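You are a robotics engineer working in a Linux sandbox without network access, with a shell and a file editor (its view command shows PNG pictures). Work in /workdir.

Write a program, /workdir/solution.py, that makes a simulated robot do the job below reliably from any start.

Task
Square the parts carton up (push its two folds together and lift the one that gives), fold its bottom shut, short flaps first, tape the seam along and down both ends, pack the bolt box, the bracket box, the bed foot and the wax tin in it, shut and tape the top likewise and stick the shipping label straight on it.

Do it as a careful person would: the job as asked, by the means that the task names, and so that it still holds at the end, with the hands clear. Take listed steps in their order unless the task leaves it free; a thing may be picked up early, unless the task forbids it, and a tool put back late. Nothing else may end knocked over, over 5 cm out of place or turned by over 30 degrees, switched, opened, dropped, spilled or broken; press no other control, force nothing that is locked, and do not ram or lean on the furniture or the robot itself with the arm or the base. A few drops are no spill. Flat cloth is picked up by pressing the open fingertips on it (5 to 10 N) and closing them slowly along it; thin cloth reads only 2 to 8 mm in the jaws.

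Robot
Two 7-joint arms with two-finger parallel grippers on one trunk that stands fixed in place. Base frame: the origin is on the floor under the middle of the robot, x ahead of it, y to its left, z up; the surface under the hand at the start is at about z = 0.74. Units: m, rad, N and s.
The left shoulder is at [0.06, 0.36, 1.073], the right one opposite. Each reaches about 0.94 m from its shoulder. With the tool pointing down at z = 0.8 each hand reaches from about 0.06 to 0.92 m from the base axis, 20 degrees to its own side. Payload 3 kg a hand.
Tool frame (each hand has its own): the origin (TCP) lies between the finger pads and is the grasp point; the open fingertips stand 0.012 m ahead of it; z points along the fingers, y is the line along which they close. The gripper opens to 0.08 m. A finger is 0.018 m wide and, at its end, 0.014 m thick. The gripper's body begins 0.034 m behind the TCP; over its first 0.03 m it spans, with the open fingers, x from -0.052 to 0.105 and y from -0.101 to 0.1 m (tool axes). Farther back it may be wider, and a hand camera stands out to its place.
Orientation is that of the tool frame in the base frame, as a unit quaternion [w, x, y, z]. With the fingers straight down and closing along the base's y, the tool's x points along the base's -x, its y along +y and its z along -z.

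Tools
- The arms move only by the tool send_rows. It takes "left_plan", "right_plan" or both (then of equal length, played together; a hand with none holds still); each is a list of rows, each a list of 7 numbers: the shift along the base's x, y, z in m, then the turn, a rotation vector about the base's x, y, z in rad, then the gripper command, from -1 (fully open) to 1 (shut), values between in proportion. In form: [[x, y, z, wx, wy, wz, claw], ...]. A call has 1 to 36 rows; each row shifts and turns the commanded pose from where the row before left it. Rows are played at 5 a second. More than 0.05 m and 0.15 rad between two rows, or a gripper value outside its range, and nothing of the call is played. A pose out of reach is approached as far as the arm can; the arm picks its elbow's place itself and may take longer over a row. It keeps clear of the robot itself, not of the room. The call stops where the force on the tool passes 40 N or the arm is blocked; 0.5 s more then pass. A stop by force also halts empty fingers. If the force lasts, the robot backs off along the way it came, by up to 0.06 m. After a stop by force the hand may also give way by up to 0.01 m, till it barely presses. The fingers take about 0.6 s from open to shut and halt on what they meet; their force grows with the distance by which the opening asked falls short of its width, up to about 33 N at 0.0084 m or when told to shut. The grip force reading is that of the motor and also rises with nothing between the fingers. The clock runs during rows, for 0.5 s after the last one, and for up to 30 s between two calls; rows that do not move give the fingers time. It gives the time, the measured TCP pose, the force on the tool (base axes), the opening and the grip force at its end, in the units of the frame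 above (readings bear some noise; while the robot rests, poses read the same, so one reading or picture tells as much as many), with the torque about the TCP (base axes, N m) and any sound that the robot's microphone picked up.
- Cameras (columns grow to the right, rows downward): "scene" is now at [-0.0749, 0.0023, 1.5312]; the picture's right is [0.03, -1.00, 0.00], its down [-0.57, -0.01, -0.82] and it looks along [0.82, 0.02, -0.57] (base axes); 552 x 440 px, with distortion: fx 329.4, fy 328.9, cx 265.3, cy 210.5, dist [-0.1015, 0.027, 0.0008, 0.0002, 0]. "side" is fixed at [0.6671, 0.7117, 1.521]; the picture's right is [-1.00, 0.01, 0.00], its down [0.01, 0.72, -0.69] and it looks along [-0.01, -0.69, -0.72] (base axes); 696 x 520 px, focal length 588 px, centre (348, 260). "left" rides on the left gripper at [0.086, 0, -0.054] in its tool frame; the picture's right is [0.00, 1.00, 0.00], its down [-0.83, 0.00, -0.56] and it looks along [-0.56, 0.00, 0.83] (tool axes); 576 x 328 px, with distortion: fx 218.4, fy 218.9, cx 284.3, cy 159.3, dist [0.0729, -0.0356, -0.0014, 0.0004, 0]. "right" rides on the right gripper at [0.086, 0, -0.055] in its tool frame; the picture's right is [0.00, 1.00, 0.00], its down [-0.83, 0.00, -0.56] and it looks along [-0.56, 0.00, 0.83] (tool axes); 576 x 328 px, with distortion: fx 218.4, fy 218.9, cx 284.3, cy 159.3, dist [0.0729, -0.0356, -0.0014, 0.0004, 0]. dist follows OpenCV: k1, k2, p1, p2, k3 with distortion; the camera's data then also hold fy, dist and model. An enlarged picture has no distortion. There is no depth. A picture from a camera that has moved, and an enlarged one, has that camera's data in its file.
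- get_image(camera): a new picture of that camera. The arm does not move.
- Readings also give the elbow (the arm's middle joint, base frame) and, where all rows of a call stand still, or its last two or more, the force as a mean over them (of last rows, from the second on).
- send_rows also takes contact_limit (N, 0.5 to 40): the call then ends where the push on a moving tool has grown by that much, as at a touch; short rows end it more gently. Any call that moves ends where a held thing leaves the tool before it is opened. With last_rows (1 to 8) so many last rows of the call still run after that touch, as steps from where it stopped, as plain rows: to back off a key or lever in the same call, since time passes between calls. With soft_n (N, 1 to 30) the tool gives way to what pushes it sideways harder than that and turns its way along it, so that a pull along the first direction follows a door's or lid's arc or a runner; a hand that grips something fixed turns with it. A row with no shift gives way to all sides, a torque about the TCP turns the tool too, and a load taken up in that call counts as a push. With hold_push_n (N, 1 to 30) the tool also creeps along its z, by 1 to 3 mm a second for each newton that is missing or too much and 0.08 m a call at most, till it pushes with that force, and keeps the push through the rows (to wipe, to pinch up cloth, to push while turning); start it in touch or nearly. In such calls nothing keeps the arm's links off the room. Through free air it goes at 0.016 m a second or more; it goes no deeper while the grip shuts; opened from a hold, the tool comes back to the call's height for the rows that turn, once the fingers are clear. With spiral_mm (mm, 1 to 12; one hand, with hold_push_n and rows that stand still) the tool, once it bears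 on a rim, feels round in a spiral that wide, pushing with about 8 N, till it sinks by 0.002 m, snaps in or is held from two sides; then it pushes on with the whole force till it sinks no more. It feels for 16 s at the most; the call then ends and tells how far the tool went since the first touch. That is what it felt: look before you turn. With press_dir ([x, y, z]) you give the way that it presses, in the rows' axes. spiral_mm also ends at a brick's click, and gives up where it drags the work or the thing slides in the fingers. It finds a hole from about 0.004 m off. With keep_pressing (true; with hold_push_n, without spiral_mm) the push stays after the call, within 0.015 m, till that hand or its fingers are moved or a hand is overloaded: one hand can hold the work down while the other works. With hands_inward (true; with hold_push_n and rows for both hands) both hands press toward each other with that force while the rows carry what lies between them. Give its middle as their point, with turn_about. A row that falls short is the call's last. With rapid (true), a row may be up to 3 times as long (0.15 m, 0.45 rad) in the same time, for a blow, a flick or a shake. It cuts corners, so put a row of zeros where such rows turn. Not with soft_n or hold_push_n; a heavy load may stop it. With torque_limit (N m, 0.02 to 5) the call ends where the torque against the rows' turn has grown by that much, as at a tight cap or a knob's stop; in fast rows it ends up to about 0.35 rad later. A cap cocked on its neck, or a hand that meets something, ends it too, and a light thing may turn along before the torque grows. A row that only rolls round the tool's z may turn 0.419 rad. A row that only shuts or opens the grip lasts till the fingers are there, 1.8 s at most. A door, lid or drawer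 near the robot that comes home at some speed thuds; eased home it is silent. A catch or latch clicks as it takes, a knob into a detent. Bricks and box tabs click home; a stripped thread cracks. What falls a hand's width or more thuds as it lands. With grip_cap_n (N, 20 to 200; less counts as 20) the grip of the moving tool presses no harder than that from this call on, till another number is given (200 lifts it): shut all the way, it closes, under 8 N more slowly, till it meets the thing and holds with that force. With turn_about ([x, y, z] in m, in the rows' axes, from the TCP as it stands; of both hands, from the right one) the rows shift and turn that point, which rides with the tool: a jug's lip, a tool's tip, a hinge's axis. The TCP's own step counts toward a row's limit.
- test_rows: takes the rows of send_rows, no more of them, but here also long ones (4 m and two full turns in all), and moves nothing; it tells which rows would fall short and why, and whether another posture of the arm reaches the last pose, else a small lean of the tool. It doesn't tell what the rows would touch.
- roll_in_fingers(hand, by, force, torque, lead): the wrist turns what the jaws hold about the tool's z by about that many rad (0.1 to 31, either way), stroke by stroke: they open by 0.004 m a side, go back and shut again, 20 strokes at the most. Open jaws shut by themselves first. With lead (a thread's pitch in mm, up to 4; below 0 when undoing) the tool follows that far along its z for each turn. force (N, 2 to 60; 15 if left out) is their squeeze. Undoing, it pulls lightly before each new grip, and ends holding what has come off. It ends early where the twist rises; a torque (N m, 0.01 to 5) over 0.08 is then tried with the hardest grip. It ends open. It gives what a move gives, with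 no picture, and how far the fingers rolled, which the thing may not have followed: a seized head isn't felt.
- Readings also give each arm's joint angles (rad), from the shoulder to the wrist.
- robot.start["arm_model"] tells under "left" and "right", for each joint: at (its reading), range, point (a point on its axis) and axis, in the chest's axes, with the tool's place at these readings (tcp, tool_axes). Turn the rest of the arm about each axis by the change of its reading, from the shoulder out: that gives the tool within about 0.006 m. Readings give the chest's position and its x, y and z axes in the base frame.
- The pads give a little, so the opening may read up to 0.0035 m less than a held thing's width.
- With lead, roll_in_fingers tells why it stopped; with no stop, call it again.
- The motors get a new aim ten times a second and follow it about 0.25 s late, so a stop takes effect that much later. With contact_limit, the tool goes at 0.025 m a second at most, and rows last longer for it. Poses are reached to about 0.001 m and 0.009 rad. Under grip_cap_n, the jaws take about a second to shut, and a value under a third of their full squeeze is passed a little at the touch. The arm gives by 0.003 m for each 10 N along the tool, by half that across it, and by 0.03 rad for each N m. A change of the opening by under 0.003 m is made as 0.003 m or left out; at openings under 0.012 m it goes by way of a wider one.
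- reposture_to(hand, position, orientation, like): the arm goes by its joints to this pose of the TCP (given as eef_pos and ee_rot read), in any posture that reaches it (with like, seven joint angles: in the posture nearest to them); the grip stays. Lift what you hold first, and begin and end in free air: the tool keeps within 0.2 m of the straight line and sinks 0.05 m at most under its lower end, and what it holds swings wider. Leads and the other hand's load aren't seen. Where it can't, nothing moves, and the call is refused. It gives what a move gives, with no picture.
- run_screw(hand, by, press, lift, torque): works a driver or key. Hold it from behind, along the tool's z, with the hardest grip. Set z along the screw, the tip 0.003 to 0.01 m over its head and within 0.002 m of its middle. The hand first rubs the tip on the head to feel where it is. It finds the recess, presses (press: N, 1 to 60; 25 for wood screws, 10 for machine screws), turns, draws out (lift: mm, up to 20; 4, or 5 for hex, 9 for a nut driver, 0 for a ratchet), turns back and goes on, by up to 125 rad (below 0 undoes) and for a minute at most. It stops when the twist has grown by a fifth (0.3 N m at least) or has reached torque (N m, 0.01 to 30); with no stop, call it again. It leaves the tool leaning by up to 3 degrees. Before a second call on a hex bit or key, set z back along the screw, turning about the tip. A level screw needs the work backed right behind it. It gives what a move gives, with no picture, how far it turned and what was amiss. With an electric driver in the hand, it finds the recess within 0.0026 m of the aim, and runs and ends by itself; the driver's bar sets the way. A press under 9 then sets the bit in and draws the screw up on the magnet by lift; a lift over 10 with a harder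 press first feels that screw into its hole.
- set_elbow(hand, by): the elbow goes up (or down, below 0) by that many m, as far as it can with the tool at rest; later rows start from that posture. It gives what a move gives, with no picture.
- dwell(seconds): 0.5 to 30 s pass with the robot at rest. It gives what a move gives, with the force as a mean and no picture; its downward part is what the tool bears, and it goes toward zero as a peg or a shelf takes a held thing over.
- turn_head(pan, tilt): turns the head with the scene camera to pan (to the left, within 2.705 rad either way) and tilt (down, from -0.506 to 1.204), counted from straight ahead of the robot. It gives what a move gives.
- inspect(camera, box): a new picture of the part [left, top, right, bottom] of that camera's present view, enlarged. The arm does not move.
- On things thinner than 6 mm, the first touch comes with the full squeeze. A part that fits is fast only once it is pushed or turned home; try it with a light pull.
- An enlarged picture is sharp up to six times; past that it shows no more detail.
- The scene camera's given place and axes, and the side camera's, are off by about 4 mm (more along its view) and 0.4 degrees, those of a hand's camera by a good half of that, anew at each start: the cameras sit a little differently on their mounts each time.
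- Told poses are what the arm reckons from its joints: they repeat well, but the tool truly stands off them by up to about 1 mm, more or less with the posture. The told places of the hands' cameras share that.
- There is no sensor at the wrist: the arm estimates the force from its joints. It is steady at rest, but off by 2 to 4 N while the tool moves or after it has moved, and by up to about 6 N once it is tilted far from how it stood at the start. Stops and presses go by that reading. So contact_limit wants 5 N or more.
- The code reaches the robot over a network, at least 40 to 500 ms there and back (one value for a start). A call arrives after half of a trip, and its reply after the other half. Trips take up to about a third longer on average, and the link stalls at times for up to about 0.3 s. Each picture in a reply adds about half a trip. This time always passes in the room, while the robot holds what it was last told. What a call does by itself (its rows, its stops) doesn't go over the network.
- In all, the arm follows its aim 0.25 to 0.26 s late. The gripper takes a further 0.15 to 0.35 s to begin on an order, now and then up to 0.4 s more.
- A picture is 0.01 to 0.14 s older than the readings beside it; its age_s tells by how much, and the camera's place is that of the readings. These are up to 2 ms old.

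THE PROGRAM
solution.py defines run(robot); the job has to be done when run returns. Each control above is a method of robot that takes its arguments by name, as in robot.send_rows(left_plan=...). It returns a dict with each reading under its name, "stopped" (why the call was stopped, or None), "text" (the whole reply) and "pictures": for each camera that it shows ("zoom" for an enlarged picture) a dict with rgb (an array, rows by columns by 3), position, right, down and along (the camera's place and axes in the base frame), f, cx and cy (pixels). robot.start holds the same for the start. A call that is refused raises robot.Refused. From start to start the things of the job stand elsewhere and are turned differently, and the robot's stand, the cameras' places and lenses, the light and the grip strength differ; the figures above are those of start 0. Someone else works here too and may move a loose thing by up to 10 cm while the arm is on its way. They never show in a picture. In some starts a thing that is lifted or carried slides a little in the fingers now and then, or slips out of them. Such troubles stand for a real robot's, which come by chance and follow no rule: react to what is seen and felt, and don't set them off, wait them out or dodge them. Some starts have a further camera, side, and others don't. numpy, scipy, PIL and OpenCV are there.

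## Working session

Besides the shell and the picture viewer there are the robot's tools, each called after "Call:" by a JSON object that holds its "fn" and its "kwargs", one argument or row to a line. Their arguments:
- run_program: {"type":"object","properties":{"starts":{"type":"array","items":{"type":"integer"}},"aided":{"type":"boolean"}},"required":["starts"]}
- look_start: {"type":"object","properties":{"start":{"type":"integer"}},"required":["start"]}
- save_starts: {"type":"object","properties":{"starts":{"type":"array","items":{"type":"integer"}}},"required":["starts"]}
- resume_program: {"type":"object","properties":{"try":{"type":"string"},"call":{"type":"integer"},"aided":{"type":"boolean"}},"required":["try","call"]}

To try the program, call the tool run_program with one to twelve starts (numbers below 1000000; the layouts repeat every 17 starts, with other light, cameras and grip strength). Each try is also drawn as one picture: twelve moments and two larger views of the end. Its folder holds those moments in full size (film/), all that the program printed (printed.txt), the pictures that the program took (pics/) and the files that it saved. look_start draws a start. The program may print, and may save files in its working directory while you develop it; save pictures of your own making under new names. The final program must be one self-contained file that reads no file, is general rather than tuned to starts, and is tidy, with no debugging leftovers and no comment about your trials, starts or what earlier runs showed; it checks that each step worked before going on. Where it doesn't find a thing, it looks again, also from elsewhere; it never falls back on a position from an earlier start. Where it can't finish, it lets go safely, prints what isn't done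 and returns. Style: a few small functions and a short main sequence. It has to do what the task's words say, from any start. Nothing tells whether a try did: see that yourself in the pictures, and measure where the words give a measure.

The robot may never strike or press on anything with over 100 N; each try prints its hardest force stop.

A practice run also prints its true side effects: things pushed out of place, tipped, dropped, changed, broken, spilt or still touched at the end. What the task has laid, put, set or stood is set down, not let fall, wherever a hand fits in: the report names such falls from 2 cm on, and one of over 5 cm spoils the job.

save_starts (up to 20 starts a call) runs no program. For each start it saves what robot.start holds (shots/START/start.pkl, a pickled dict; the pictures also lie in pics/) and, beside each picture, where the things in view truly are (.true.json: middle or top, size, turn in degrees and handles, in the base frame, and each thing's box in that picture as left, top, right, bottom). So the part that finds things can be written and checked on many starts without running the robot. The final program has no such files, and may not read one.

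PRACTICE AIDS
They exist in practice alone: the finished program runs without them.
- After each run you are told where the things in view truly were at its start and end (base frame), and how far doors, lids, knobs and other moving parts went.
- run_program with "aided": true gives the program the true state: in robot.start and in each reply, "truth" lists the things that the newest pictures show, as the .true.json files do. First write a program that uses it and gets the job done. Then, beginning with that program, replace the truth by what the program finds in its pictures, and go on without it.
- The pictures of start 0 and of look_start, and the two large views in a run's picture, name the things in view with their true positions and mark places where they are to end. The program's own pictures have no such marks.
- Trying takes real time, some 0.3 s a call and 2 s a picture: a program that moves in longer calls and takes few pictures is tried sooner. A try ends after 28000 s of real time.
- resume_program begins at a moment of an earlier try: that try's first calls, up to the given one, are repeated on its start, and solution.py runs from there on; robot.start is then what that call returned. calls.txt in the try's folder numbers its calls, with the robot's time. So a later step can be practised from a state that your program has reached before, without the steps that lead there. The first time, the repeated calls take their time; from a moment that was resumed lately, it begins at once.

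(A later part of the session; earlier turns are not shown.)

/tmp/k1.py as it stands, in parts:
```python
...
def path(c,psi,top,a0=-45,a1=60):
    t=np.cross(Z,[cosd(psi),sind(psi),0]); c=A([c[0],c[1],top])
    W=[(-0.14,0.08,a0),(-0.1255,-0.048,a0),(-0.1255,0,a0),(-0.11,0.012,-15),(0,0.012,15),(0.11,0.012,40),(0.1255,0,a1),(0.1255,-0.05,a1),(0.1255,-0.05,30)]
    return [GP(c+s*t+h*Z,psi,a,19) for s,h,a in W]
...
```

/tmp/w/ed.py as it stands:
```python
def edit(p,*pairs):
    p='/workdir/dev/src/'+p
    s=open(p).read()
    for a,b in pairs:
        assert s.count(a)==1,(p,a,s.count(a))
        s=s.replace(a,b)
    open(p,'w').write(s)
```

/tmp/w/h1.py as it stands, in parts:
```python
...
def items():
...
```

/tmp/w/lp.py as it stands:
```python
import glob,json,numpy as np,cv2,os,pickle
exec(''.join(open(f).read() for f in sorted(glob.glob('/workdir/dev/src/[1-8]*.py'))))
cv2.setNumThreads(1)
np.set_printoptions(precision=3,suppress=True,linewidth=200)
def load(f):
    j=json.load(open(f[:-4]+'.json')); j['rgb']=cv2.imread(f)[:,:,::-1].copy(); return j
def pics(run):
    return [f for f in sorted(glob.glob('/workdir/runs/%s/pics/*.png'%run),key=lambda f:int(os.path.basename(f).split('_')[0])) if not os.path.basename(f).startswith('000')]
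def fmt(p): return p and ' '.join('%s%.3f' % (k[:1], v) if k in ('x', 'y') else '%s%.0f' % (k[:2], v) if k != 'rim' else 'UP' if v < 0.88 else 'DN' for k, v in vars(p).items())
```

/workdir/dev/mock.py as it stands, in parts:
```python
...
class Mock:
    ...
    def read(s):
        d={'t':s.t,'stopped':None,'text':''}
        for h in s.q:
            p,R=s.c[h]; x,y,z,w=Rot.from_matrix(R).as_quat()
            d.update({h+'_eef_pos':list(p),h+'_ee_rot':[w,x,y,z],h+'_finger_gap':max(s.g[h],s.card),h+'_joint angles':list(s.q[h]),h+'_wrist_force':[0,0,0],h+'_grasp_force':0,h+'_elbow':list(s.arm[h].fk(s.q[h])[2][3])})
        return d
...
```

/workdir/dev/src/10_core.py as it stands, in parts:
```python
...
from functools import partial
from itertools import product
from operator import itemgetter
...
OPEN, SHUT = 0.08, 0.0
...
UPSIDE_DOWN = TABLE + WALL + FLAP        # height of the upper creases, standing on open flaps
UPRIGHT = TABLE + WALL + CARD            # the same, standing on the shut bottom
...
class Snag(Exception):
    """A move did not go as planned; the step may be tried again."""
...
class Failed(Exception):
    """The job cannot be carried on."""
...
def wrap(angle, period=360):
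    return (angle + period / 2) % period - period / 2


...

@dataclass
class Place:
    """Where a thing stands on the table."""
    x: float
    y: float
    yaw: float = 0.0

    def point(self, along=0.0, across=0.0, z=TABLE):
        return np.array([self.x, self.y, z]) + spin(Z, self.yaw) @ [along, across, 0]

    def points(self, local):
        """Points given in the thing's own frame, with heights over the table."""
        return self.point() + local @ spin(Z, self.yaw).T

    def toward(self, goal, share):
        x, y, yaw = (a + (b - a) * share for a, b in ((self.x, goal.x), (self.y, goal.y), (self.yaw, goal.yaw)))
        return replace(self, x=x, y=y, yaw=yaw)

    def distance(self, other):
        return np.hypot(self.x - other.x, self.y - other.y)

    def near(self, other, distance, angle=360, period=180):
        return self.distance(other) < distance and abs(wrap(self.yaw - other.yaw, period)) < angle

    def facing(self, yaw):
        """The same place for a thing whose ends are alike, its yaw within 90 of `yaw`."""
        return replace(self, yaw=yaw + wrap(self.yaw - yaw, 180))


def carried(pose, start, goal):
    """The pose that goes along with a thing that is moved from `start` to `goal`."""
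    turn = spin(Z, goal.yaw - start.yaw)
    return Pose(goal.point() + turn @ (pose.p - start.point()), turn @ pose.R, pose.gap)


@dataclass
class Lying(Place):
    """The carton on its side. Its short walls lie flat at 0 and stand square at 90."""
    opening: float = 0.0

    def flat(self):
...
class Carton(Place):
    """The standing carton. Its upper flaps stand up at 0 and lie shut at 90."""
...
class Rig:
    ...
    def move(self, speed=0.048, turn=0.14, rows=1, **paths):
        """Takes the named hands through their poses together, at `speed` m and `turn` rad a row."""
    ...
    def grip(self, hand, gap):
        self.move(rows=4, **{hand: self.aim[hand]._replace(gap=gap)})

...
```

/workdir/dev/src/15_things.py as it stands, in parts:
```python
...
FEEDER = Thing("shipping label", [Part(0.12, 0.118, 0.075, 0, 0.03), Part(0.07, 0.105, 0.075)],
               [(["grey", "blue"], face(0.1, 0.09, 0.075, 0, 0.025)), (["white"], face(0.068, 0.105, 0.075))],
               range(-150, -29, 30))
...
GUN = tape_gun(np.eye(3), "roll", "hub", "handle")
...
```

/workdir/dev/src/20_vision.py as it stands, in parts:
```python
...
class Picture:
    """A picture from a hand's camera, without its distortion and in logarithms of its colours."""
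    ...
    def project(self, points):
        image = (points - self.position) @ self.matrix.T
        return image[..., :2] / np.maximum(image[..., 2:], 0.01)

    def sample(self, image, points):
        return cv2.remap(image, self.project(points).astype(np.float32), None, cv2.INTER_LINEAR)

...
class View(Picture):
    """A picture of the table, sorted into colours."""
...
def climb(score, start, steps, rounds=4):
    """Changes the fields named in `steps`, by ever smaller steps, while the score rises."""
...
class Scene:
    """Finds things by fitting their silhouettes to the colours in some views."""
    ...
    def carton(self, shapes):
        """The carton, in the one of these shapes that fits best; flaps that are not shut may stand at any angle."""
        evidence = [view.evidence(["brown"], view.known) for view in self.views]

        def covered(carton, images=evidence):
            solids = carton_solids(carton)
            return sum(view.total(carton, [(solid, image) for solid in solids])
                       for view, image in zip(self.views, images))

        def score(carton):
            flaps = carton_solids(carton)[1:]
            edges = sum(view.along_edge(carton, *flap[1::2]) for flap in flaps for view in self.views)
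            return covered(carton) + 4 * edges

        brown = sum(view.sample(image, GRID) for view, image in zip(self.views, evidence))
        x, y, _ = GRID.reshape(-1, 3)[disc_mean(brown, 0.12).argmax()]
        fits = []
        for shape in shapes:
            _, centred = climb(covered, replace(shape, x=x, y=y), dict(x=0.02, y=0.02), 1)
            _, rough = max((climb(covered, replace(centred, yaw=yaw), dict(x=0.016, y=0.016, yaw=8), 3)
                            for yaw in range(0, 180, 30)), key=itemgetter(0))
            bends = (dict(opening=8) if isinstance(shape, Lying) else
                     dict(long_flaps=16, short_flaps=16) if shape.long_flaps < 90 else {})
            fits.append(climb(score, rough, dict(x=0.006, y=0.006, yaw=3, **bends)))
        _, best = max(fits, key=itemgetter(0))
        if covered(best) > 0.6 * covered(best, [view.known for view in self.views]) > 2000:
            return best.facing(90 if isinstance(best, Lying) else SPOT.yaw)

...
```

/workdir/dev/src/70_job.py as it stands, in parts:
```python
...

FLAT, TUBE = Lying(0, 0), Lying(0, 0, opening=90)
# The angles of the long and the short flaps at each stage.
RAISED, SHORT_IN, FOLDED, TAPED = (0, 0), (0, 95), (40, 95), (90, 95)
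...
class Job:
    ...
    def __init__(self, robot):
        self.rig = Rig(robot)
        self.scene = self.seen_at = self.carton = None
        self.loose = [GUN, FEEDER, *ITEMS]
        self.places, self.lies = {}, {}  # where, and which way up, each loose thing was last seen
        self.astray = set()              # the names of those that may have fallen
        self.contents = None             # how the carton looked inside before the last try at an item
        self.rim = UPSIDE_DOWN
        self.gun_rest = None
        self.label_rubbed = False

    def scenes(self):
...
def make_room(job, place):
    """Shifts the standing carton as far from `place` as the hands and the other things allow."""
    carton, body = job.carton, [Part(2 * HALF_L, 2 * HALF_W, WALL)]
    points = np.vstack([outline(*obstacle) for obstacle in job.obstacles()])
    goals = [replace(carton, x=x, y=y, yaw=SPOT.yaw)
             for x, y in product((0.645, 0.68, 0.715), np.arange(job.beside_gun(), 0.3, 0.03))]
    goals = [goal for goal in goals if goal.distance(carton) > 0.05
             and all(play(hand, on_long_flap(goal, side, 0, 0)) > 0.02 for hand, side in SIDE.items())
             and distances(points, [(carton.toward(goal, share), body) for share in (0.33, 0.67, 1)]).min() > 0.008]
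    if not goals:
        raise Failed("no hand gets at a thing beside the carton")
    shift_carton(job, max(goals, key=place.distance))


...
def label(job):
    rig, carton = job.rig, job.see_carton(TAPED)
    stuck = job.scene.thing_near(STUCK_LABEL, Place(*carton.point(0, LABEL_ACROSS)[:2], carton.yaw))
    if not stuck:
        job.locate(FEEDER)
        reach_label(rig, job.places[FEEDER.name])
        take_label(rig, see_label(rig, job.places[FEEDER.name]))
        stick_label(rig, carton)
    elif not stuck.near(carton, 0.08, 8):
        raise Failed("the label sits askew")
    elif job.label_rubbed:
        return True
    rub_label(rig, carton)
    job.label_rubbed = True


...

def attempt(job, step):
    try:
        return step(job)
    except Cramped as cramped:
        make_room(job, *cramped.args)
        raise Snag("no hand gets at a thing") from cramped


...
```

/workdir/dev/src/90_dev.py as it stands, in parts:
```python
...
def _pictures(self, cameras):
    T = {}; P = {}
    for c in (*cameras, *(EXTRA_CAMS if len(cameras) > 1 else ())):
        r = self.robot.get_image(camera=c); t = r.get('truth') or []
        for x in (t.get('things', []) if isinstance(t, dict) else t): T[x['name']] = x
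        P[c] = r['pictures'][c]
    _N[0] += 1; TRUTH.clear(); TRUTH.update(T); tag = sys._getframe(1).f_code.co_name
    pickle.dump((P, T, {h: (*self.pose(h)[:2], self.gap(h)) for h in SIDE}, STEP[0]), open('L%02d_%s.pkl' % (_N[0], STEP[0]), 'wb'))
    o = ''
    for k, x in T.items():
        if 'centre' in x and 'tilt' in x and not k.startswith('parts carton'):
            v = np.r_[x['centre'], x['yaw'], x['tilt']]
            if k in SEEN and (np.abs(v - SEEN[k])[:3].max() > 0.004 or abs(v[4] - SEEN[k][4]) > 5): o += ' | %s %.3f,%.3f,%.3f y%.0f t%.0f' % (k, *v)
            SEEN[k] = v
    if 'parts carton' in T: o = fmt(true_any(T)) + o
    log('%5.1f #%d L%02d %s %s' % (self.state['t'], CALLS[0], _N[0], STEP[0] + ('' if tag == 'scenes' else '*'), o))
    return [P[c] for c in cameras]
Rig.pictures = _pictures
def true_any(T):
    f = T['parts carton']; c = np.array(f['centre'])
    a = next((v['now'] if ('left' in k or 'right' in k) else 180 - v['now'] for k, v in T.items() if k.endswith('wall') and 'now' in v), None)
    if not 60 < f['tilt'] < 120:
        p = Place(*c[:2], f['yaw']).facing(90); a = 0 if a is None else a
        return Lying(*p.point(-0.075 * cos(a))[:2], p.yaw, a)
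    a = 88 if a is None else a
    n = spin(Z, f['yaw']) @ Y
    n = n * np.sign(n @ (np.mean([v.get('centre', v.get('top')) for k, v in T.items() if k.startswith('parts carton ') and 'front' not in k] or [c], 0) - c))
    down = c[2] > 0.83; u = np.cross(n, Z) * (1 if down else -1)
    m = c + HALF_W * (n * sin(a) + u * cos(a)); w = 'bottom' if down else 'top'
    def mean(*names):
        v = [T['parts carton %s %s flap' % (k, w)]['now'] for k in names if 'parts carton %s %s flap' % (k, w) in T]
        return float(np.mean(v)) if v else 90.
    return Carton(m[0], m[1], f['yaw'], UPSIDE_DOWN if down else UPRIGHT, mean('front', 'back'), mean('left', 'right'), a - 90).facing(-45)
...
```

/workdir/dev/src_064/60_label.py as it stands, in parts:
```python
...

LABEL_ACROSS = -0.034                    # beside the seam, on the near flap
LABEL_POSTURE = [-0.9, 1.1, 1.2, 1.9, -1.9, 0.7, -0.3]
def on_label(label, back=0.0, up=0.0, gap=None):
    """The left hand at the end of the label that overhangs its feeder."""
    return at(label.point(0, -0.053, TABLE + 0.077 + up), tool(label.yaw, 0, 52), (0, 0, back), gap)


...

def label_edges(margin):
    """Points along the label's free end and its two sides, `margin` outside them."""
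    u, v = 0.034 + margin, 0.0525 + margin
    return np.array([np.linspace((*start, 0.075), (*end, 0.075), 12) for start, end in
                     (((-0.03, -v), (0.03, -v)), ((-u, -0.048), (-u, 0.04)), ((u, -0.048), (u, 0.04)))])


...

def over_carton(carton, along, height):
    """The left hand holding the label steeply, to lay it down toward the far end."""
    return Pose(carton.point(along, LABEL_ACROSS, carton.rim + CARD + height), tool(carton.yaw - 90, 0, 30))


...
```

View /tmp/m.png

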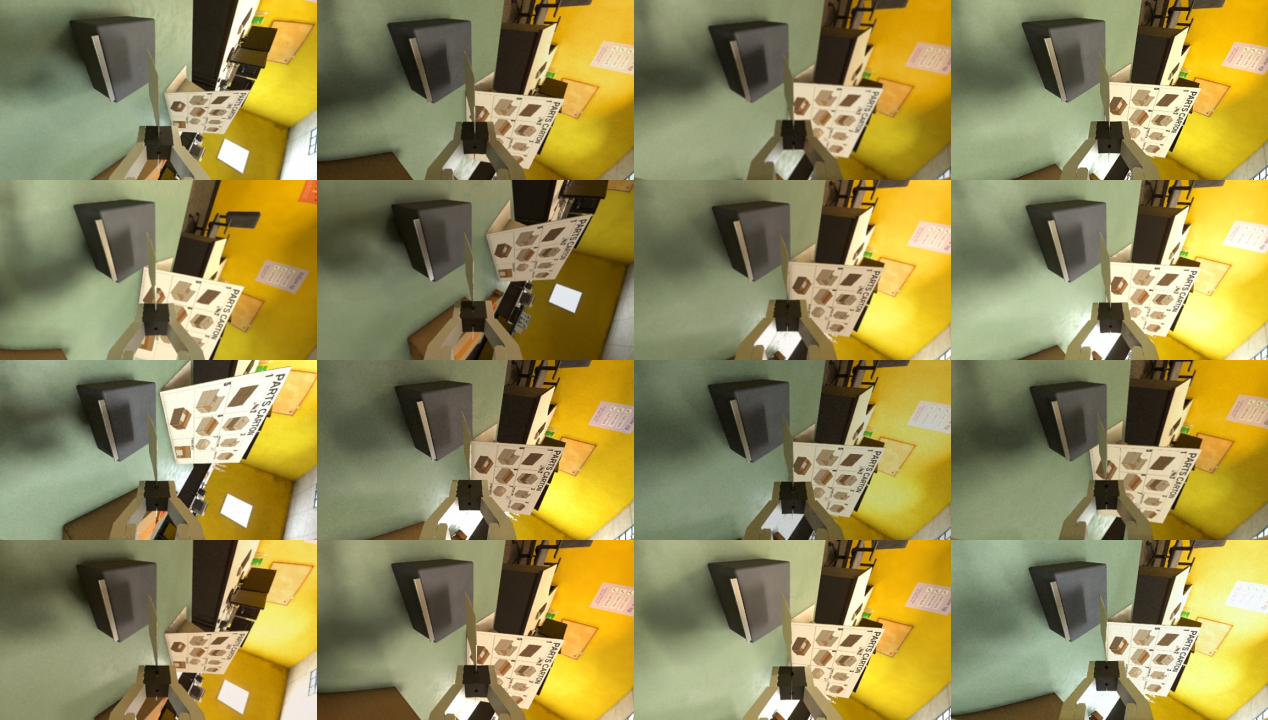

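```bash
cd /workdir/dev/src; cat > /tmp/w/e5.py <<'E'
exec(open('/tmp/w/ed.py').read())
s=open('60_label.py').read()
a=s.index('def label_edges'); b=s.index('def over_carton')
s=s[:a]+'''@dataclass
class Seeming(Place):
    """Where the label seems to lie, and how large it seems, at the height of its feeder."""
    size: float = 1.0

    def edges(self, margin):
        """Points along its four edges, `margin` outside them."""
        u, v = 0.035 * self.size + margin, 0.0525 * self.size + margin
        return self.points(np.array([np.linspace((*start, 0.075), (*end, 0.075), 12) for side in (-1, 1)
                                     for start, end in (((-0.03, side * v), (0.03, side * v)),
                                                        ((side * u, -0.048), (side * u, 0.04)))]))


def see_label(rig, near):
    """Fits the label's edges from close by, and tells its distance by its size; None if it is not on the feeder."""
    picture = Picture(*rig.pictures(["left"]))
    white = np.min(picture.channels, axis=0)

    def contrasts(label):
        inner, outer = (np.array([picture.sample(white, label.edges(side * margin)) for margin in (0.0007, 0.002)])
                        for side in (-1, 1))
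        return np.clip(inner - outer, -0.3, 0.6).mean(axis=(0, 2))

    def score(label):
        return contrasts(label).sum()

    starts = [Seeming(near.x + x, near.y + y, near.yaw) for x, y in product(np.arange(-0.018, 0.02, 0.003), repeat=2)]
    _, best = max((climb(score, start, dict(x=0.002, y=0.002, yaw=2, size=0.03))
                   for start in sorted(starts, key=score)[-4:]), key=itemgetter(0))
    if contrasts(best)[:2].min() > 0.36 and best.near(near, 0.03, 15) and abs(best.size - 1) < 0.15:
        x, y, _ = picture.position + (best.point() - picture.position) / best.size
        return Place(x, y, best.yaw)


def take_label(rig, near, farther):
    """Pinches the label's free end, this much `farther` in than it is seen, and peels it off its feeder."""
    label = see_label(rig, near)
    if not label:
        raise Snag("the label is no longer there")
    pinch = Place(*label.point(0, farther)[:2], label.yaw)
    rig.move(left=on_label(pinch), speed=0.012)
    rig.grip("left", SHUT)
    rig.move(left=[on_label(pinch, up=0.05), on_label(pinch, 0.015, 0.11)], speed=0.008)
    if see_label(rig, label):
        raise Snag("the label stayed on its feeder")


'''+s[b:]
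s=s.replace('label.point(0, -0.053,','label.point(0, -0.0525,')
open('60_label.py','w').write(s)
edit('10_core.py',("import product","import cycle, product"))
edit('70_job.py',("""        take_label(rig, see_label(rig, job.places[FEEDER.name]))""","""        take_label(rig, job.places[FEEDER.name], next(job.label_reaches))"""),
("""        self.label_rubbed = False
""","""        self.label_reaches = cycle((0, 0.003, -0.003, 0.006))
        self.label_rubbed = False
"""))
edit('20_vision.py',("""            fits.append(climb(score, rough, dict(x=0.006, y=0.006, yaw=3, **bends)))
        _, best = max(fits, key=itemgetter(0))
""","""            fits.append(climb(score, rough, dict(x=0.006, y=0.006, yaw=3, **bends)))
        _, best = max(fits, key=itemgetter(0))
"""))
E
python3 /tmp/w/e5.py; cat > /tmp/w/a7.py <<'E'
exec(open('/tmp/w/lp.py').read())
from multiprocessing import Pool
import sys
class R:
    def __init__(s,p): s.p=p
    def pictures(s,c): return [s.p]
_c=climb
def one(d):
    true=None; o=''
    for f in sorted(glob.glob(d+'/L*label.pkl')):
        P,T,H,_=pickle.load(open(f,'rb'))
        if list(P)!=['left']: continue
        x=T.get('shipping label')
        if H['left'][0][2]<0.87 and x: true=Place(*x['centre'][:2],x['yaw'])
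        if not true: continue
        got=[]
        def cl(score,*a):
            r=_c(score,*a); got.append((r[0],score.__closure__[0].cell_contents(r[1]),r[1])); return r
        globals()['climb']=cl
        r=see_label(R(P['left']),true); m,c,b=max(got,key=itemgetter(0))
        o+=' | %s %s s%.2f'%('FOUND' if r else 'none',np.round(100*c).astype(int),b.size)
    return o and d[14:]+o+'\n'
with Pool() as p: print(''.join(p.map(one,sorted(glob.glob('/workdir/runs/0[4-6]*')),1)))
E
python3 /tmp/w/a7.py | cut -c1-130
```

```text
047_start14 | FOUND [53 52 33 42] s0.98
047_start7 | FOUND [47 54 31 36] s0.97
049_start17 | FOUND [50 57 32 41] s0.95 | none [60  5  1 -1] s1.03
049_start20 | FOUND [52 60 39 42] s0.95 | none [60  6  0 -1] s0.98
052_start19 | FOUND [51 56 33 37] s1.00 | none [-3 -1 13  0] s0.99
052_start21 | FOUND [54 56 33 31] s1.05 | none [60 -1 -2 -1] s1.01
052_start25 | FOUND [50 57 33 33] s0.98 | none [60 -1 -1  0] s1.03
052_start26 | FOUND [50 58 43 46] s0.97 | none [60  6  0  0] s1.00
052_start28 | FOUND [55 56 32 43] s1.01 | none [-2  0 18  0] s0.98
052_start29 | FOUND [53 54 -1  2] s1.00 | none [ 1 10  4 -1] s1.01
052_start31 | FOUND [51 57 37 41] s0.96 | none [56 48  1 -1] s1.02
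052_start33 | FOUND [55 56 30 33] s1.05 | none [60  2 -1  0] s1.01
058_start23 | FOUND [52 60 39 44] s1.01 | none [ 1  9  5 -1] s0.97
058_start32 | FOUND [48 54 28 37] s1.05 | none [60  5  0  0] s1.00
058_start34 | FOUND [50 54 27 34] s0.96 | none [58  5  1 -1] s1.02
058_start35 | FOUND [50 58 37 41] s0.97 | none [60  6  0  0] s0.98
058_start36 | FOUND [54 55 36 40] s1.00 | none [ 1 10  5 -1] s0.98
058_start39 | FOUND [51 57 33 37] s1.04 | FOUND [52 56 33 38] s1.04 | FOUND [53 57 34 40] s1.03 | FOUND [53 57 31 37] s1.03 | none
058_start40 | FOUND [49 55 28 36] s1.01 | none [56 44  1  0] s1.04
062_start42 | FOUND [48 52  1  0] s1.00 | FOUND [51 53 -1  0] s1.00 | none [60  0 -1  0] s1.00
062_start43 | FOUND [46 59 37 39] s1.06 | none [3 8 6 0] s1.01
062_start44 | FOUND [50 54 27 35] s1.00 | none [-1  9  4 -5] s1.03
062_start48 | FOUND [54 57 37 42] s1.03 | none [ 4 10  3 -1] s1.00
062_start49 | FOUND [48 54 28 36] s1.02 | none [60  5 -1  0] s1.01
062_start50 | FOUND [57 57 35 43] s0.97 | none [60  0  0  0] s1.04
064_start53 | FOUND [52 58 36 43] s0.98 | none [60  5  1 -1] s1.03
064_start54 | FOUND [46 53 27 31] s1.02 | none [ 3 41  2  0] s0.99
064_start55 | FOUND [49 54 32 26] s1.01 | none [60  1 -3 -1] s1.00
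064_start56 | FOUND [55 55 42 45] s0.94 | none [60  6  2 -1] s1.01
064_start57 | FOUND [51 58 32 38] s1.05 | none [2 8 3 1] s1.05
064_start58 | FOUND [54 58 38 45] s0.94 | none [ 2  7  1 -1] s0.98
064_start59 | FOUND [48 57 37 23] s1.03 | none [60  1 -1 -1] s0.97
064_start60 | FOUND [51 58 36 40] s1.07 | none [ 2 10  5 -1] s1.00
064_start61 | FOUND [55 53 30 37] s1.07 | none [60  5  0  0] s1.01
064_start63 | FOUND [50 57 33 36] s0.98 | none [ 8 41  5 -1] s0.99
064_start64 | FOUND [51 59 36 40] s1.04 | none [56 46  0  0] s1.00
```

```bash
cd /workdir/dev/src; cat > /tmp/w/e6.py <<'E'
exec(open('/tmp/w/ed.py').read())
edit('60_label.py',("""    starts = [Seeming(near.x + x, near.y + y, near.yaw) for x, y in product(np.arange(-0.018, 0.02, 0.003), repeat=2)]
""","""    shifts = np.arange(-0.018, 0.02, 0.003)
    starts = [Seeming(near.x + x, near.y + y, near.yaw, size)
              for x, y, size in product(shifts, shifts, np.arange(0.88, 1.13, 0.04))]
"""),
("[-4:]","[-8:]"),
("""    if contrasts(best)[:2].min() > 0.36 and best.near(near, 0.03, 15) and abs(best.size - 1) < 0.15:""",
"""    if (contrasts(best) > [0.3, 0.3, 0.12, 0.12]).all() and best.near(near, 0.03, 15):"""))
E
python3 /tmp/w/e6.py; time python3 /tmp/w/a7.py | cut -c1-130
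```

```text
047_start14 | FOUND [52 52 33 42] s0.99
047_start7 | FOUND [47 55 31 36] s0.97
049_start17 | FOUND [50 57 32 41] s0.95 | none [60  5  1 -1] s1.02
049_start20 | FOUND [52 59 39 43] s0.95 | none [60  9 -2  1] s0.91
052_start19 | FOUND [51 56 33 37] s1.00 | none [60  5  4  0] s0.84
052_start21 | FOUND [54 56 33 31] s1.05 | none [56  1  9 -1] s0.90
052_start25 | FOUND [50 57 33 33] s0.98 | none [60 10 -1  0] s0.89
052_start26 | FOUND [50 58 43 46] s0.98 | none [60 10 -2  1] s0.93
052_start28 | FOUND [56 55 33 43] s1.01 | none [59 10 -1  0] s0.89
052_start29 | FOUND [52 55 31 37] s1.09 | none [60 10  5  1] s0.90
052_start31 | FOUND [51 57 37 41] s0.96 | none [60  5  0  0] s0.98
052_start33 | FOUND [55 56 30 33] s1.05 | none [60  1  6 -1] s0.88
058_start23 | FOUND [52 60 39 43] s1.01 | none [60 10 -1  0] s0.89
058_start32 | FOUND [48 54 28 36] s1.06 | none [60  5  0  0] s1.00
058_start34 | FOUND [50 54 27 34] s0.96 | none [58  5  1 -1] s1.02
058_start35 | FOUND [50 58 37 41] s0.97 | none [60 10 -3  0] s0.91
058_start36 | FOUND [54 56 35 41] s0.99 | none [60 10  2 -1] s0.89
058_start39 | FOUND [51 57 33 37] s1.04 | FOUND [52 56 33 38] s1.04 | FOUND [53 58 34 40] s1.03 | FOUND [52 57 32 37] s1.03 | none
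058_start40 | FOUND [49 55 29 36] s1.02 | none [60  9 -3  1] s0.91
062_start42 | FOUND [47 52 26 22] s1.11 | FOUND [49 53 28 25] s1.10 | none [60  1  6 -1] s0.91
062_start43 | FOUND [46 59 36 39] s1.06 | none [60 10  6  0] s0.90
062_start44 | FOUND [50 55 27 35] s0.99 | none [58  9  4  0] s0.91
062_start48 | FOUND [54 57 37 42] s1.03 | none [60 10  3  0] s0.90
062_start49 | FOUND [48 54 28 36] s1.02 | none [60  5  0  0] s1.00
062_start50 | FOUND [57 57 35 43] s0.97 | none [58  0  3  3] s0.86
064_start53 | FOUND [52 58 36 43] s0.98 | none [60 10  0  0] s0.93
064_start54 | FOUND [47 54 28 31] s1.03 | none [60 10  3  0] s0.90
064_start55 | FOUND [49 55 32 26] s1.01 | none [56  2 11 -1] s0.83
064_start56 | FOUND [55 56 42 45] s0.93 | none [60 11  0  0] s0.92
064_start57 | FOUND [51 58 32 38] s1.05 | none [60 10  3  1] s0.91
064_start58 | FOUND [54 59 38 44] s0.94 | none [60  9 -1  1] s0.93
064_start59 | FOUND [48 57 37 23] s1.03 | none [60  1  8 -4] s0.84
064_start60 | FOUND [51 58 36 40] s1.07 | none [60 10  1  0] s0.90
064_start61 | FOUND [55 53 30 37] s1.07 | none [60 10  1  0] s0.89
064_start63 | FOUND [50 58 33 36] s0.98 | none [60  9 -2 -1] s0.91
064_start64 | FOUND [51 58 36 40] s1.04 | none [60 10 -2  0] s0.92

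real	0m18.718s
user	0m35.872s
sys	0m0.212s
```

```bash
cd /workdir/dev/src; cat > /tmp/w/e7.py <<'E'
exec(open('/tmp/w/ed.py').read())
edit('20_vision.py',("""        def covered(carton, images=evidence):
""","""        def covered(carton, images=evidence):
            if isinstance(carton, Lying) and carton.opening > 20 and abs(wrap(carton.yaw - 90, 180)) > 50:
                return -np.inf           # it looks much the same crosswise, but is opened with an end toward the robot
"""))
edit('70_job.py',("FLAT, TUBE = Lying(0, 0), Lying(0, 0, opening=90)","FLAT, TUBE = Lying(0, 0), Lying(0, 0, yaw=90, opening=90)"))
E
python3 /tmp/w/e7.py; cat > /tmp/w/a8.py <<'E'
exec(open('/tmp/w/lp.py').read())
from multiprocessing import Pool
s=open('/workdir/dev/src/90_dev.py').read(); exec(s[s.index('def true_any'):s.index('def fmt')])
def one(f):
    P,T,H,step=pickle.load(open(f,'rb'))
    if 'left' not in P or 'right' not in P or H['left'][0][2]<1.1 or 'parts carton' not in T: return
    sc=Scene([P['left'],P['right']]); t=true_any(T)
    c=sc.carton([FLAT,TUBE]+([Carton(0,0,0,UPSIDE_DOWN,*RAISED)] if step=='stand' else []))
    bad= not c or type(c)!=type(t) or c.distance(t)>0.008 or abs(wrap(c.yaw-t.yaw,180))>3 or isinstance(c,Lying) and abs(c.opening-t.opening)>8
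    return bad and '%s %s | %s'%(f[14:],fmt(c),fmt(t)), isinstance(c,Lying) and c.opening
fs=sorted(f for k in ('square','stand') for f in glob.glob('/workdir/runs/0[56]*/L*%s.pkl'%k))
with Pool() as p: r=[x for x in p.map(one,fs,1) if x]
print(len(r)); [print(b) for b,_ in r if b]; print(sorted(round(o) for _,o in r if o and o>20))
P=pics('065_start205'); sc=Scene([load(P[8]),load(P[9])]); print(fmt(sc.carton([FLAT,TUBE])))
R='/workdir/runs/065_start206/pics/'; a,b=load(R+'127_left.png'),load(R+'128_right.png')
v=View(b); m=(v.shares['orange']>0.5); ys,xs=np.nonzero(m); 
cv2.imwrite('/tmp/m.png',cv2.resize(b['rgb'][:,:,::-1],None,fx=2,fy=2))
pic=Picture(b)
for x in 0.95,1.0,1.05,1.1:
    print(x,[ (2*pic.project(np.array([x,y,0.78]))).round() for y in (-0.3,-0.2,-0.1,0)])
E
timeout 560 python3 /tmp/w/a8.py
```

```text
129
[85, 85, 86, 86, 86, 86, 86, 86, 86, 86, 86, 86, 86, 86, 86, 86, 86, 86, 86, 86, 87, 87, 87, 87, 87, 87, 87, 87, 87, 87, 87, 88, 88, 88, 88, 88, 88, 88, 88, 88, 88, 88, 88, 88, 88, 89, 89, 92]
x0.612 y0.077 ya90 op84
0.95 [array([488., 388.]), array([555., 388.]), array([621., 388.]), array([687., 387.])]
1.0 [array([491., 412.]), array([555., 412.]), array([619., 411.]), array([683., 411.])]
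1.05 [array([495., 434.]), array([556., 433.]), array([617., 433.]), array([678., 433.])]
1.1 [array([497., 454.]), array([556., 453.]), array([615., 453.]), array([674., 453.])]
```

View /tmp/m.png

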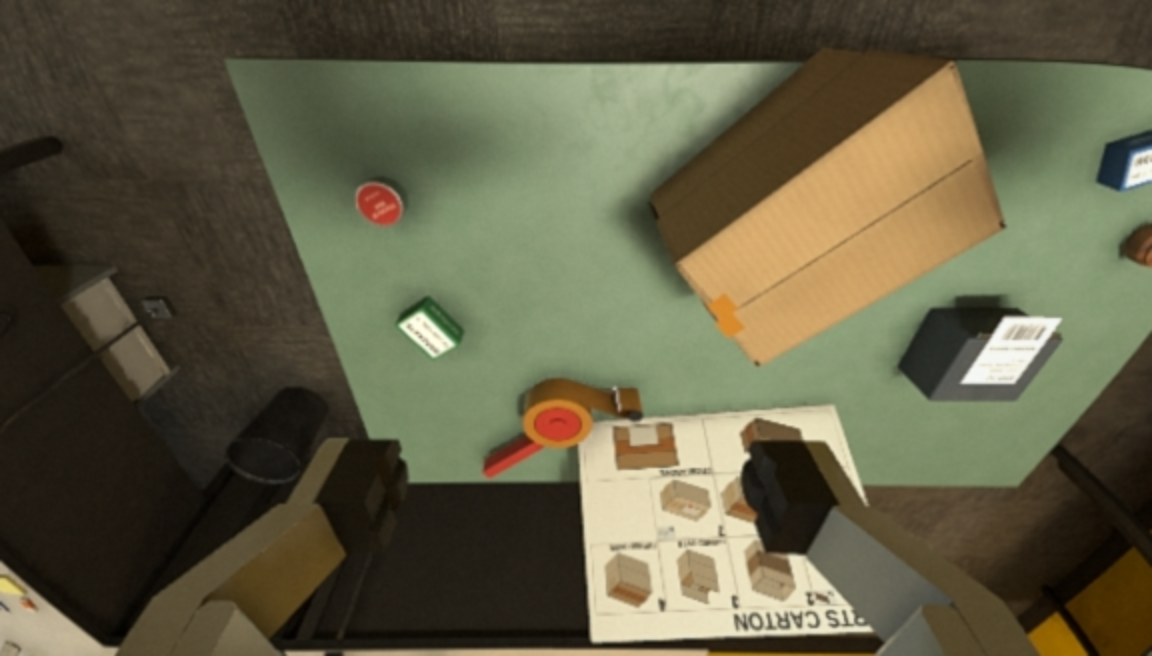

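```bash
cd /workdir/dev/src; cat > /tmp/w/e8.py <<'E'
exec(open('/tmp/w/ed.py').read())
edit('70_job.py',("""    if not goals:
        raise Failed("no hand gets at a thing beside the carton")
""","""    job.room_made += 1
    if not goals or job.room_made > 5:
        raise Failed("a thing that is needed stays out of sight or reach")
"""),
("""        self.gun_rest = None
""","""        self.gun_rest = None
        self.room_made = 0               # how often the carton was shifted to get at something
"""),
("""def attempt(job, step):
    try:
        return step(job)
    except Cramped as cramped:
        make_room(job, *cramped.args)
        raise Snag("no hand gets at a thing") from cramped
""","""def attempt(job, step):
    try:
        return step(job)
    except Cramped as cramped:
        return make_room(job, *cramped.args)
"""))
E
python3 /tmp/w/e8.py; cd /workdir; cat > dev/t20.py <<'E'
FIRST=14
def prepare(job):
    job.rim=UPRIGHT; job.loose=[GUN,FEEDER]
E
dev/mk t20.py
```

```text
(no output)
```

Call:
{"fn": "resume_program", "kwargs": {
  "try": "065_start212",
  "call": 308,
  "aided": true
}}

```text
start 212: the program ran to its end; ended at 816 s after 40 calls; force stops 0; side effects: none; picture: runs/067_start212/film.png
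truly, at the start (base frame, m): parts carton middle [0.679, 0.177, 0.742], turned -75.0 degrees; bolt box middle [0.865, 0.285, 0.756], turned 134.0 degrees; parts carton inside top [0.636, 0.166, 0.818], turned -75.0 degrees; bracket box middle [0.849, -0.395, 0.757], turned -141.0 degrees; bed foot middle [0.603, 0.403, 0.758], turned 99.0 degrees; wax tin middle [0.626, -0.375, 0.752], turned -24.0 degrees; shipping label middle [0.842, 0.443, 0.815], turned -110.0 degrees; parts carton back bottom flap middle [0.633, 0.01, 0.751], turned to 0.0 degrees (shut 90.0, open 0.0); parts carton back wall middle [0.719, 0.033, 0.751], turned to 178.0 degrees (shut 90.0, open 0.0); red tape gun middle [0.764, -0.221, 0.769], turned 10.0 degrees; parts carton left bottom flap middle [0.588, 0.189, 0.748], turned to 0.0 degrees (shut 90.0, open 0.0); parts carton left wall middle [0.67, 0.211, 0.748], turned to 2.0 degrees (shut 90.0, open 0.0); parts carton front bottom flap middle [0.594, 0.154, 0.742], turned to 0.0 degrees (shut 90.0, open 0.0); parts carton left top flap middle [0.752, 0.233, 0.748], turned to 0.0 degrees (shut 90.0, open 0.0); parts carton back top flap middle [0.804, 0.056, 0.751], turned to 0.0 degrees (shut 90.0, open 0.0); parts carton front top flap middle [0.765, 0.201, 0.742], turned to 0.0 degrees (shut 90.0, open 0.0)
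truly, at the end (base frame, m): parts carton middle [0.602, -0.021, 0.792], turned 136.0 degrees; shipping label middle [0.633, -0.002, 0.845], turned -133.0 degrees; parts carton right top flap middle [0.601, 0.089, 0.835], turned to 96.3 degrees (shut 90.0, open 0.0); parts carton front top flap middle [0.628, 0.007, 0.843], turned to 90.3 degrees (shut 90.0, open 0.0); parts carton left top flap middle [0.705, -0.016, 0.839], turned to 90.5 degrees (shut 90.0, open 0.0); parts carton back top flap middle [0.678, 0.066, 0.843], turned to 90.3 degrees (shut 90.0, open 0.0); parts carton right wall middle [0.573, 0.114, 0.792], turned to 87.7 degrees (shut 90.0, open 0.0)
truly, parts that move: parts carton back bottom flap turns from 90 (shut) to 0 (open) degrees: 0 at the start, 0 to 0 on the way, 0 at the end; parts carton back wall turns from 90 (shut) to 0 (open) degrees: 178 at the start, 92.3 to 178 on the way, 92.3 at the end; parts carton left bottom flap turns from 90 (shut) to 0 (open) degrees: 0 at the start, 0 to 0 on the way, 0 at the end; parts carton left wall turns from 90 (shut) to 0 (open) degrees: 2 at the start, 2 to 87.7 on the way, 87.7 at the end; parts carton front bottom flap turns from 90 (shut) to 0 (open) degrees: 0 at the start, 0 to 0 on the way, 0 at the end; parts carton left top flap turns from 90 (shut) to 0 (open) degrees: 0 at the start, 0 to 91.6 on the way, 90.5 at the end; parts carton back top flap turns from 90 (shut) to 0 (open) degrees: 0 at the start, 0 to 90.5 on the way, 90.3 at the end; parts carton front top flap turns from 90 (shut) to 0 (open) degrees: 0 at the start, 0 to 90.3 on the way, 90.3 at the end
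```

```bash
cd /workdir; cat runs/067_start212/log.txt | cut -c1-160; ls runs/067_start212/film | tr '\n' ' '; cat > /tmp/w/ends.py <<'E'
# the last two-camera look, and the looks at the end walls, of each start of a run
import sys
exec(open('/tmp/w/lp.py').read())
rows=[]
for d in sorted(glob.glob('/workdir/runs/%s_start*'%sys.argv[1])):
    P=pics(os.path.basename(d)); im=cv2.imread(P[-1]); j=load(P[-1]); pic=Picture(j)
    u,v=pic.project(np.array([0.65,0.05,0.83])).astype(int); u=np.clip(u,110,466); v=np.clip(v,80,248)
    c=cv2.resize(im[v-80:v+80,u-110:u+110],None,fx=1.45,fy=1.45,interpolation=cv2.INTER_CUBIC)
    cv2.putText(c,d.split('start')[1],(4,20),0,0.7,(255,255,255),2); rows.append(c)
rows+=[0*rows[0]]*(-len(rows)%4)
cv2.imwrite('/tmp/m.png',np.vstack([np.hstack(rows[k:k+4]) for k in range(0,len(rows),4)]))
E
python3 /tmp/w/ends.py 065
```

```text
742.6 #3 L01 label x0.656 y0.034 ya-43 UP lo90 sh94 sk-2
   saw UP lo90 sh95 e-2,-4,-0.2
   near label on the carton None 
748.9 #6 L02 label* x0.656 y0.034 ya-43 UP lo90 sh94 sk-2
   label e-3.5,6.7,-0.8 m1.97
.754.0 #8 take_label/gr l F-3,-4,6 e0,-0,4 g3.7
758.1 #10 L03 label* x0.656 y0.034 ya-43 UP lo90 sh94 sk-2 | shipping label 0.818,0.453,0.894 y-110 t48
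   label None m0.60
758.1 #11 L04 label* x0.656 y0.034 ya-43 UP lo90 sh94 sk-2
.772.0 #15 dab/pr r F-1,1,6 e-0,2,3 g0.0
.773.1 #16 dab/pr r F-2,0,12 e1,2,6 g0.0
.776.2 #18 dab/pr r F-1,1,5 e1,2,3 g0.0
.777.3 #19 dab/pr r F-1,1,10 e1,2,6 g0.0
.779.4 #20 stick_label/gr l F0,0,-1 e1,1,-0 g15.1
.788.9 #25 dab/pr r F0,1,6 e1,1,3 g0.0
.790.0 #26 dab/pr r F0,1,12 e1,1,6 g0.0
.793.1 #28 dab/pr r F1,1,6 e0,2,3 g0.0
.794.2 #29 dab/pr r F-1,1,12 e1,2,6 g0.0
.797.3 #31 dab/pr r F0,1,6 e1,1,3 g0.0
.798.3 #32 dab/pr r F-1,1,13 e1,2,6 g0.0
.802.1 #34 dab/pr r F0,1,4 e0,1,3 g0.0
.803.2 #35 dab/pr r F-1,0,12 e1,1,6 g0.0
814.6 #40 L05 label x0.653 y0.036 ya-44 UP lo90 sh93 sk-2 | shipping label 0.633,-0.002,0.845 y-133 t0
   saw UP lo90 sh95 e-4,-4,0.0
   near label on the carton moved 1,-13,1 e-6.9,-3.2,89.8
DONE t=815
00_740s.png 01_740s.png 02_740s.png 03_779s.png 04_779s.png 05_779s.png 06_779s.png 07_779s.png 08_779s.png 09_816s.png 10_816s.png 11_816s.png 
```

View /tmp/m.png

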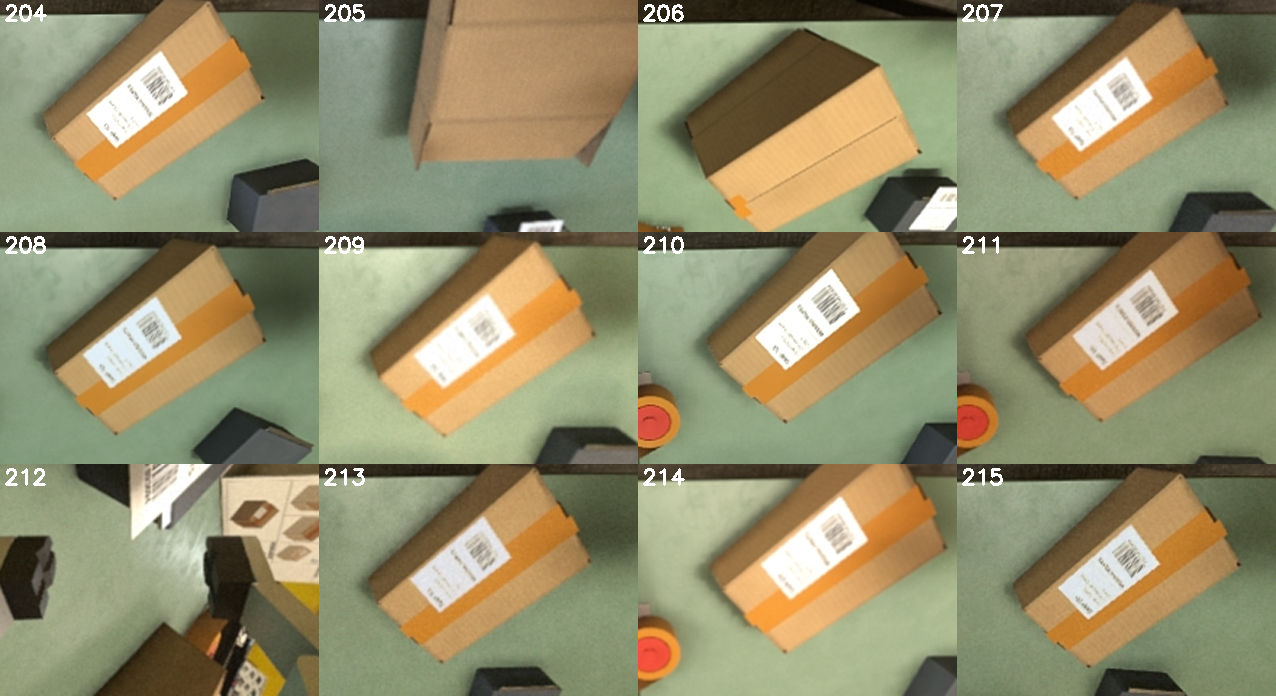

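```bash
cd /workdir; cat > /tmp/w/a9.py <<'E'
exec(open('/tmp/w/lp.py').read())
best=None
for f in sorted(glob.glob('/workdir/runs/064_start5[3-6]/L*pack*.pkl')):
    P,T,H,_=pickle.load(open(f,'rb'))
    for k,p in P.items():
        d=np.linalg.norm(np.array(p['position'])-[1.1,0,0.9]); u,v=Picture(p).project(np.array([1.12,0,0.9]))
        if 150<u<430 and 80<v<250 and (not best or d<best[0]): best=(d,p,f)
print(best and (best[0],best[2]))
im=cv2.imread('/workdir/runs/065_start206/pics/128_right.png')[200:328,280:440][::-1,::-1]
cv2.imwrite('/tmp/m.png',cv2.resize(im,None,fx=5,fy=5,interpolation=cv2.INTER_CUBIC))
E
python3 /tmp/w/a9.py; ls /workdir/runs/00*/pics | grep -i zoom | head; grep -h -E 'near label on the carton moved' runs/06[24]*/log.txt | cut -c28-
```

```text
None
003_zoom.json
003_zoom.png
004_zoom.json
004_zoom.png
005_zoom.json
005_zoom.png
006_zoom.json
006_zoom.png
007_zoom.json
007_zoom.png
 moved 2,4,2 e-2.4,1.4,-89.2
 moved 0,-1,0 e-2.8,-0.3,89.8
 moved -1,8,0 e-2.4,6.9,-88.8
 moved 0,-4,1 e-1.6,-2.7,-90.0
 moved -2,-8,0 e-3.5,-4.1,-89.6
 moved 0,-10,-1 e-3.0,-5.4,88.2
 moved 1,-13,0 e-4.8,-0.3,89.5
 moved 1,-7,0 e-5.7,-5.6,89.4
 moved 2,-6,0 e-1.1,-2.2,89.8
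 moved 6,-16,0 e-2.9,-3.7,89.8
 moved -2,-6,0 e-3.1,-0.5,-90.0
 moved 4,-12,0 e-4.1,-2.7,-89.9
 moved 8,-3,0 e-0.1,0.5,-89.0
 moved 1,2,-2 e-2.0,2.4,89.6
 moved 4,-10,1 e-1.7,-4.4,-89.2
 moved 4,-8,0 e0.6,-2.7,89.1
 moved 5,-10,0 e-4.1,-0.7,89.6
```

View /tmp/m.png

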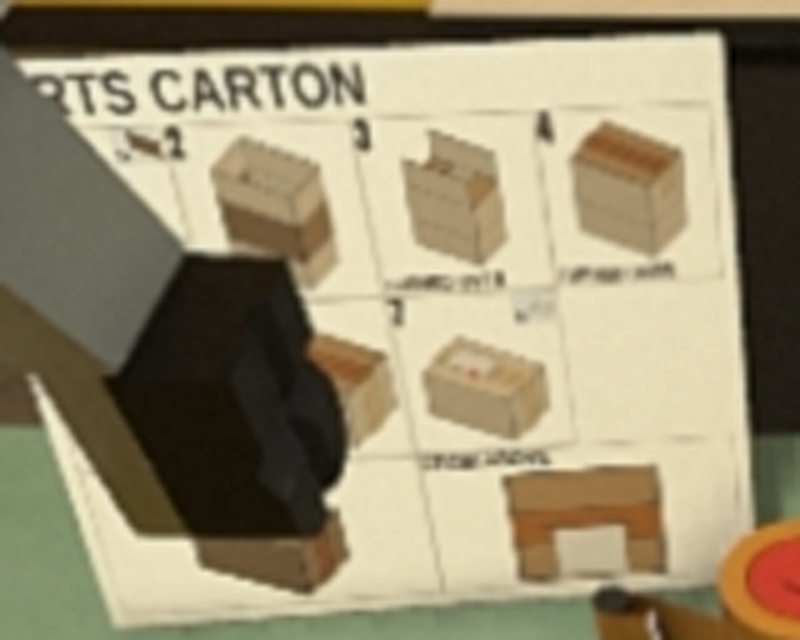

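```bash
cd /workdir; sed -i 's/^LABEL_ACROSS = -0.034 /LABEL_ACROSS = -0.032 /' dev/src/60_label.py; dev/clean; awk 'length>120' solution.py | wc -l
```

```text
01b9fde2ac7bb6119478990d48cdb01b  ../solution.py
0
```

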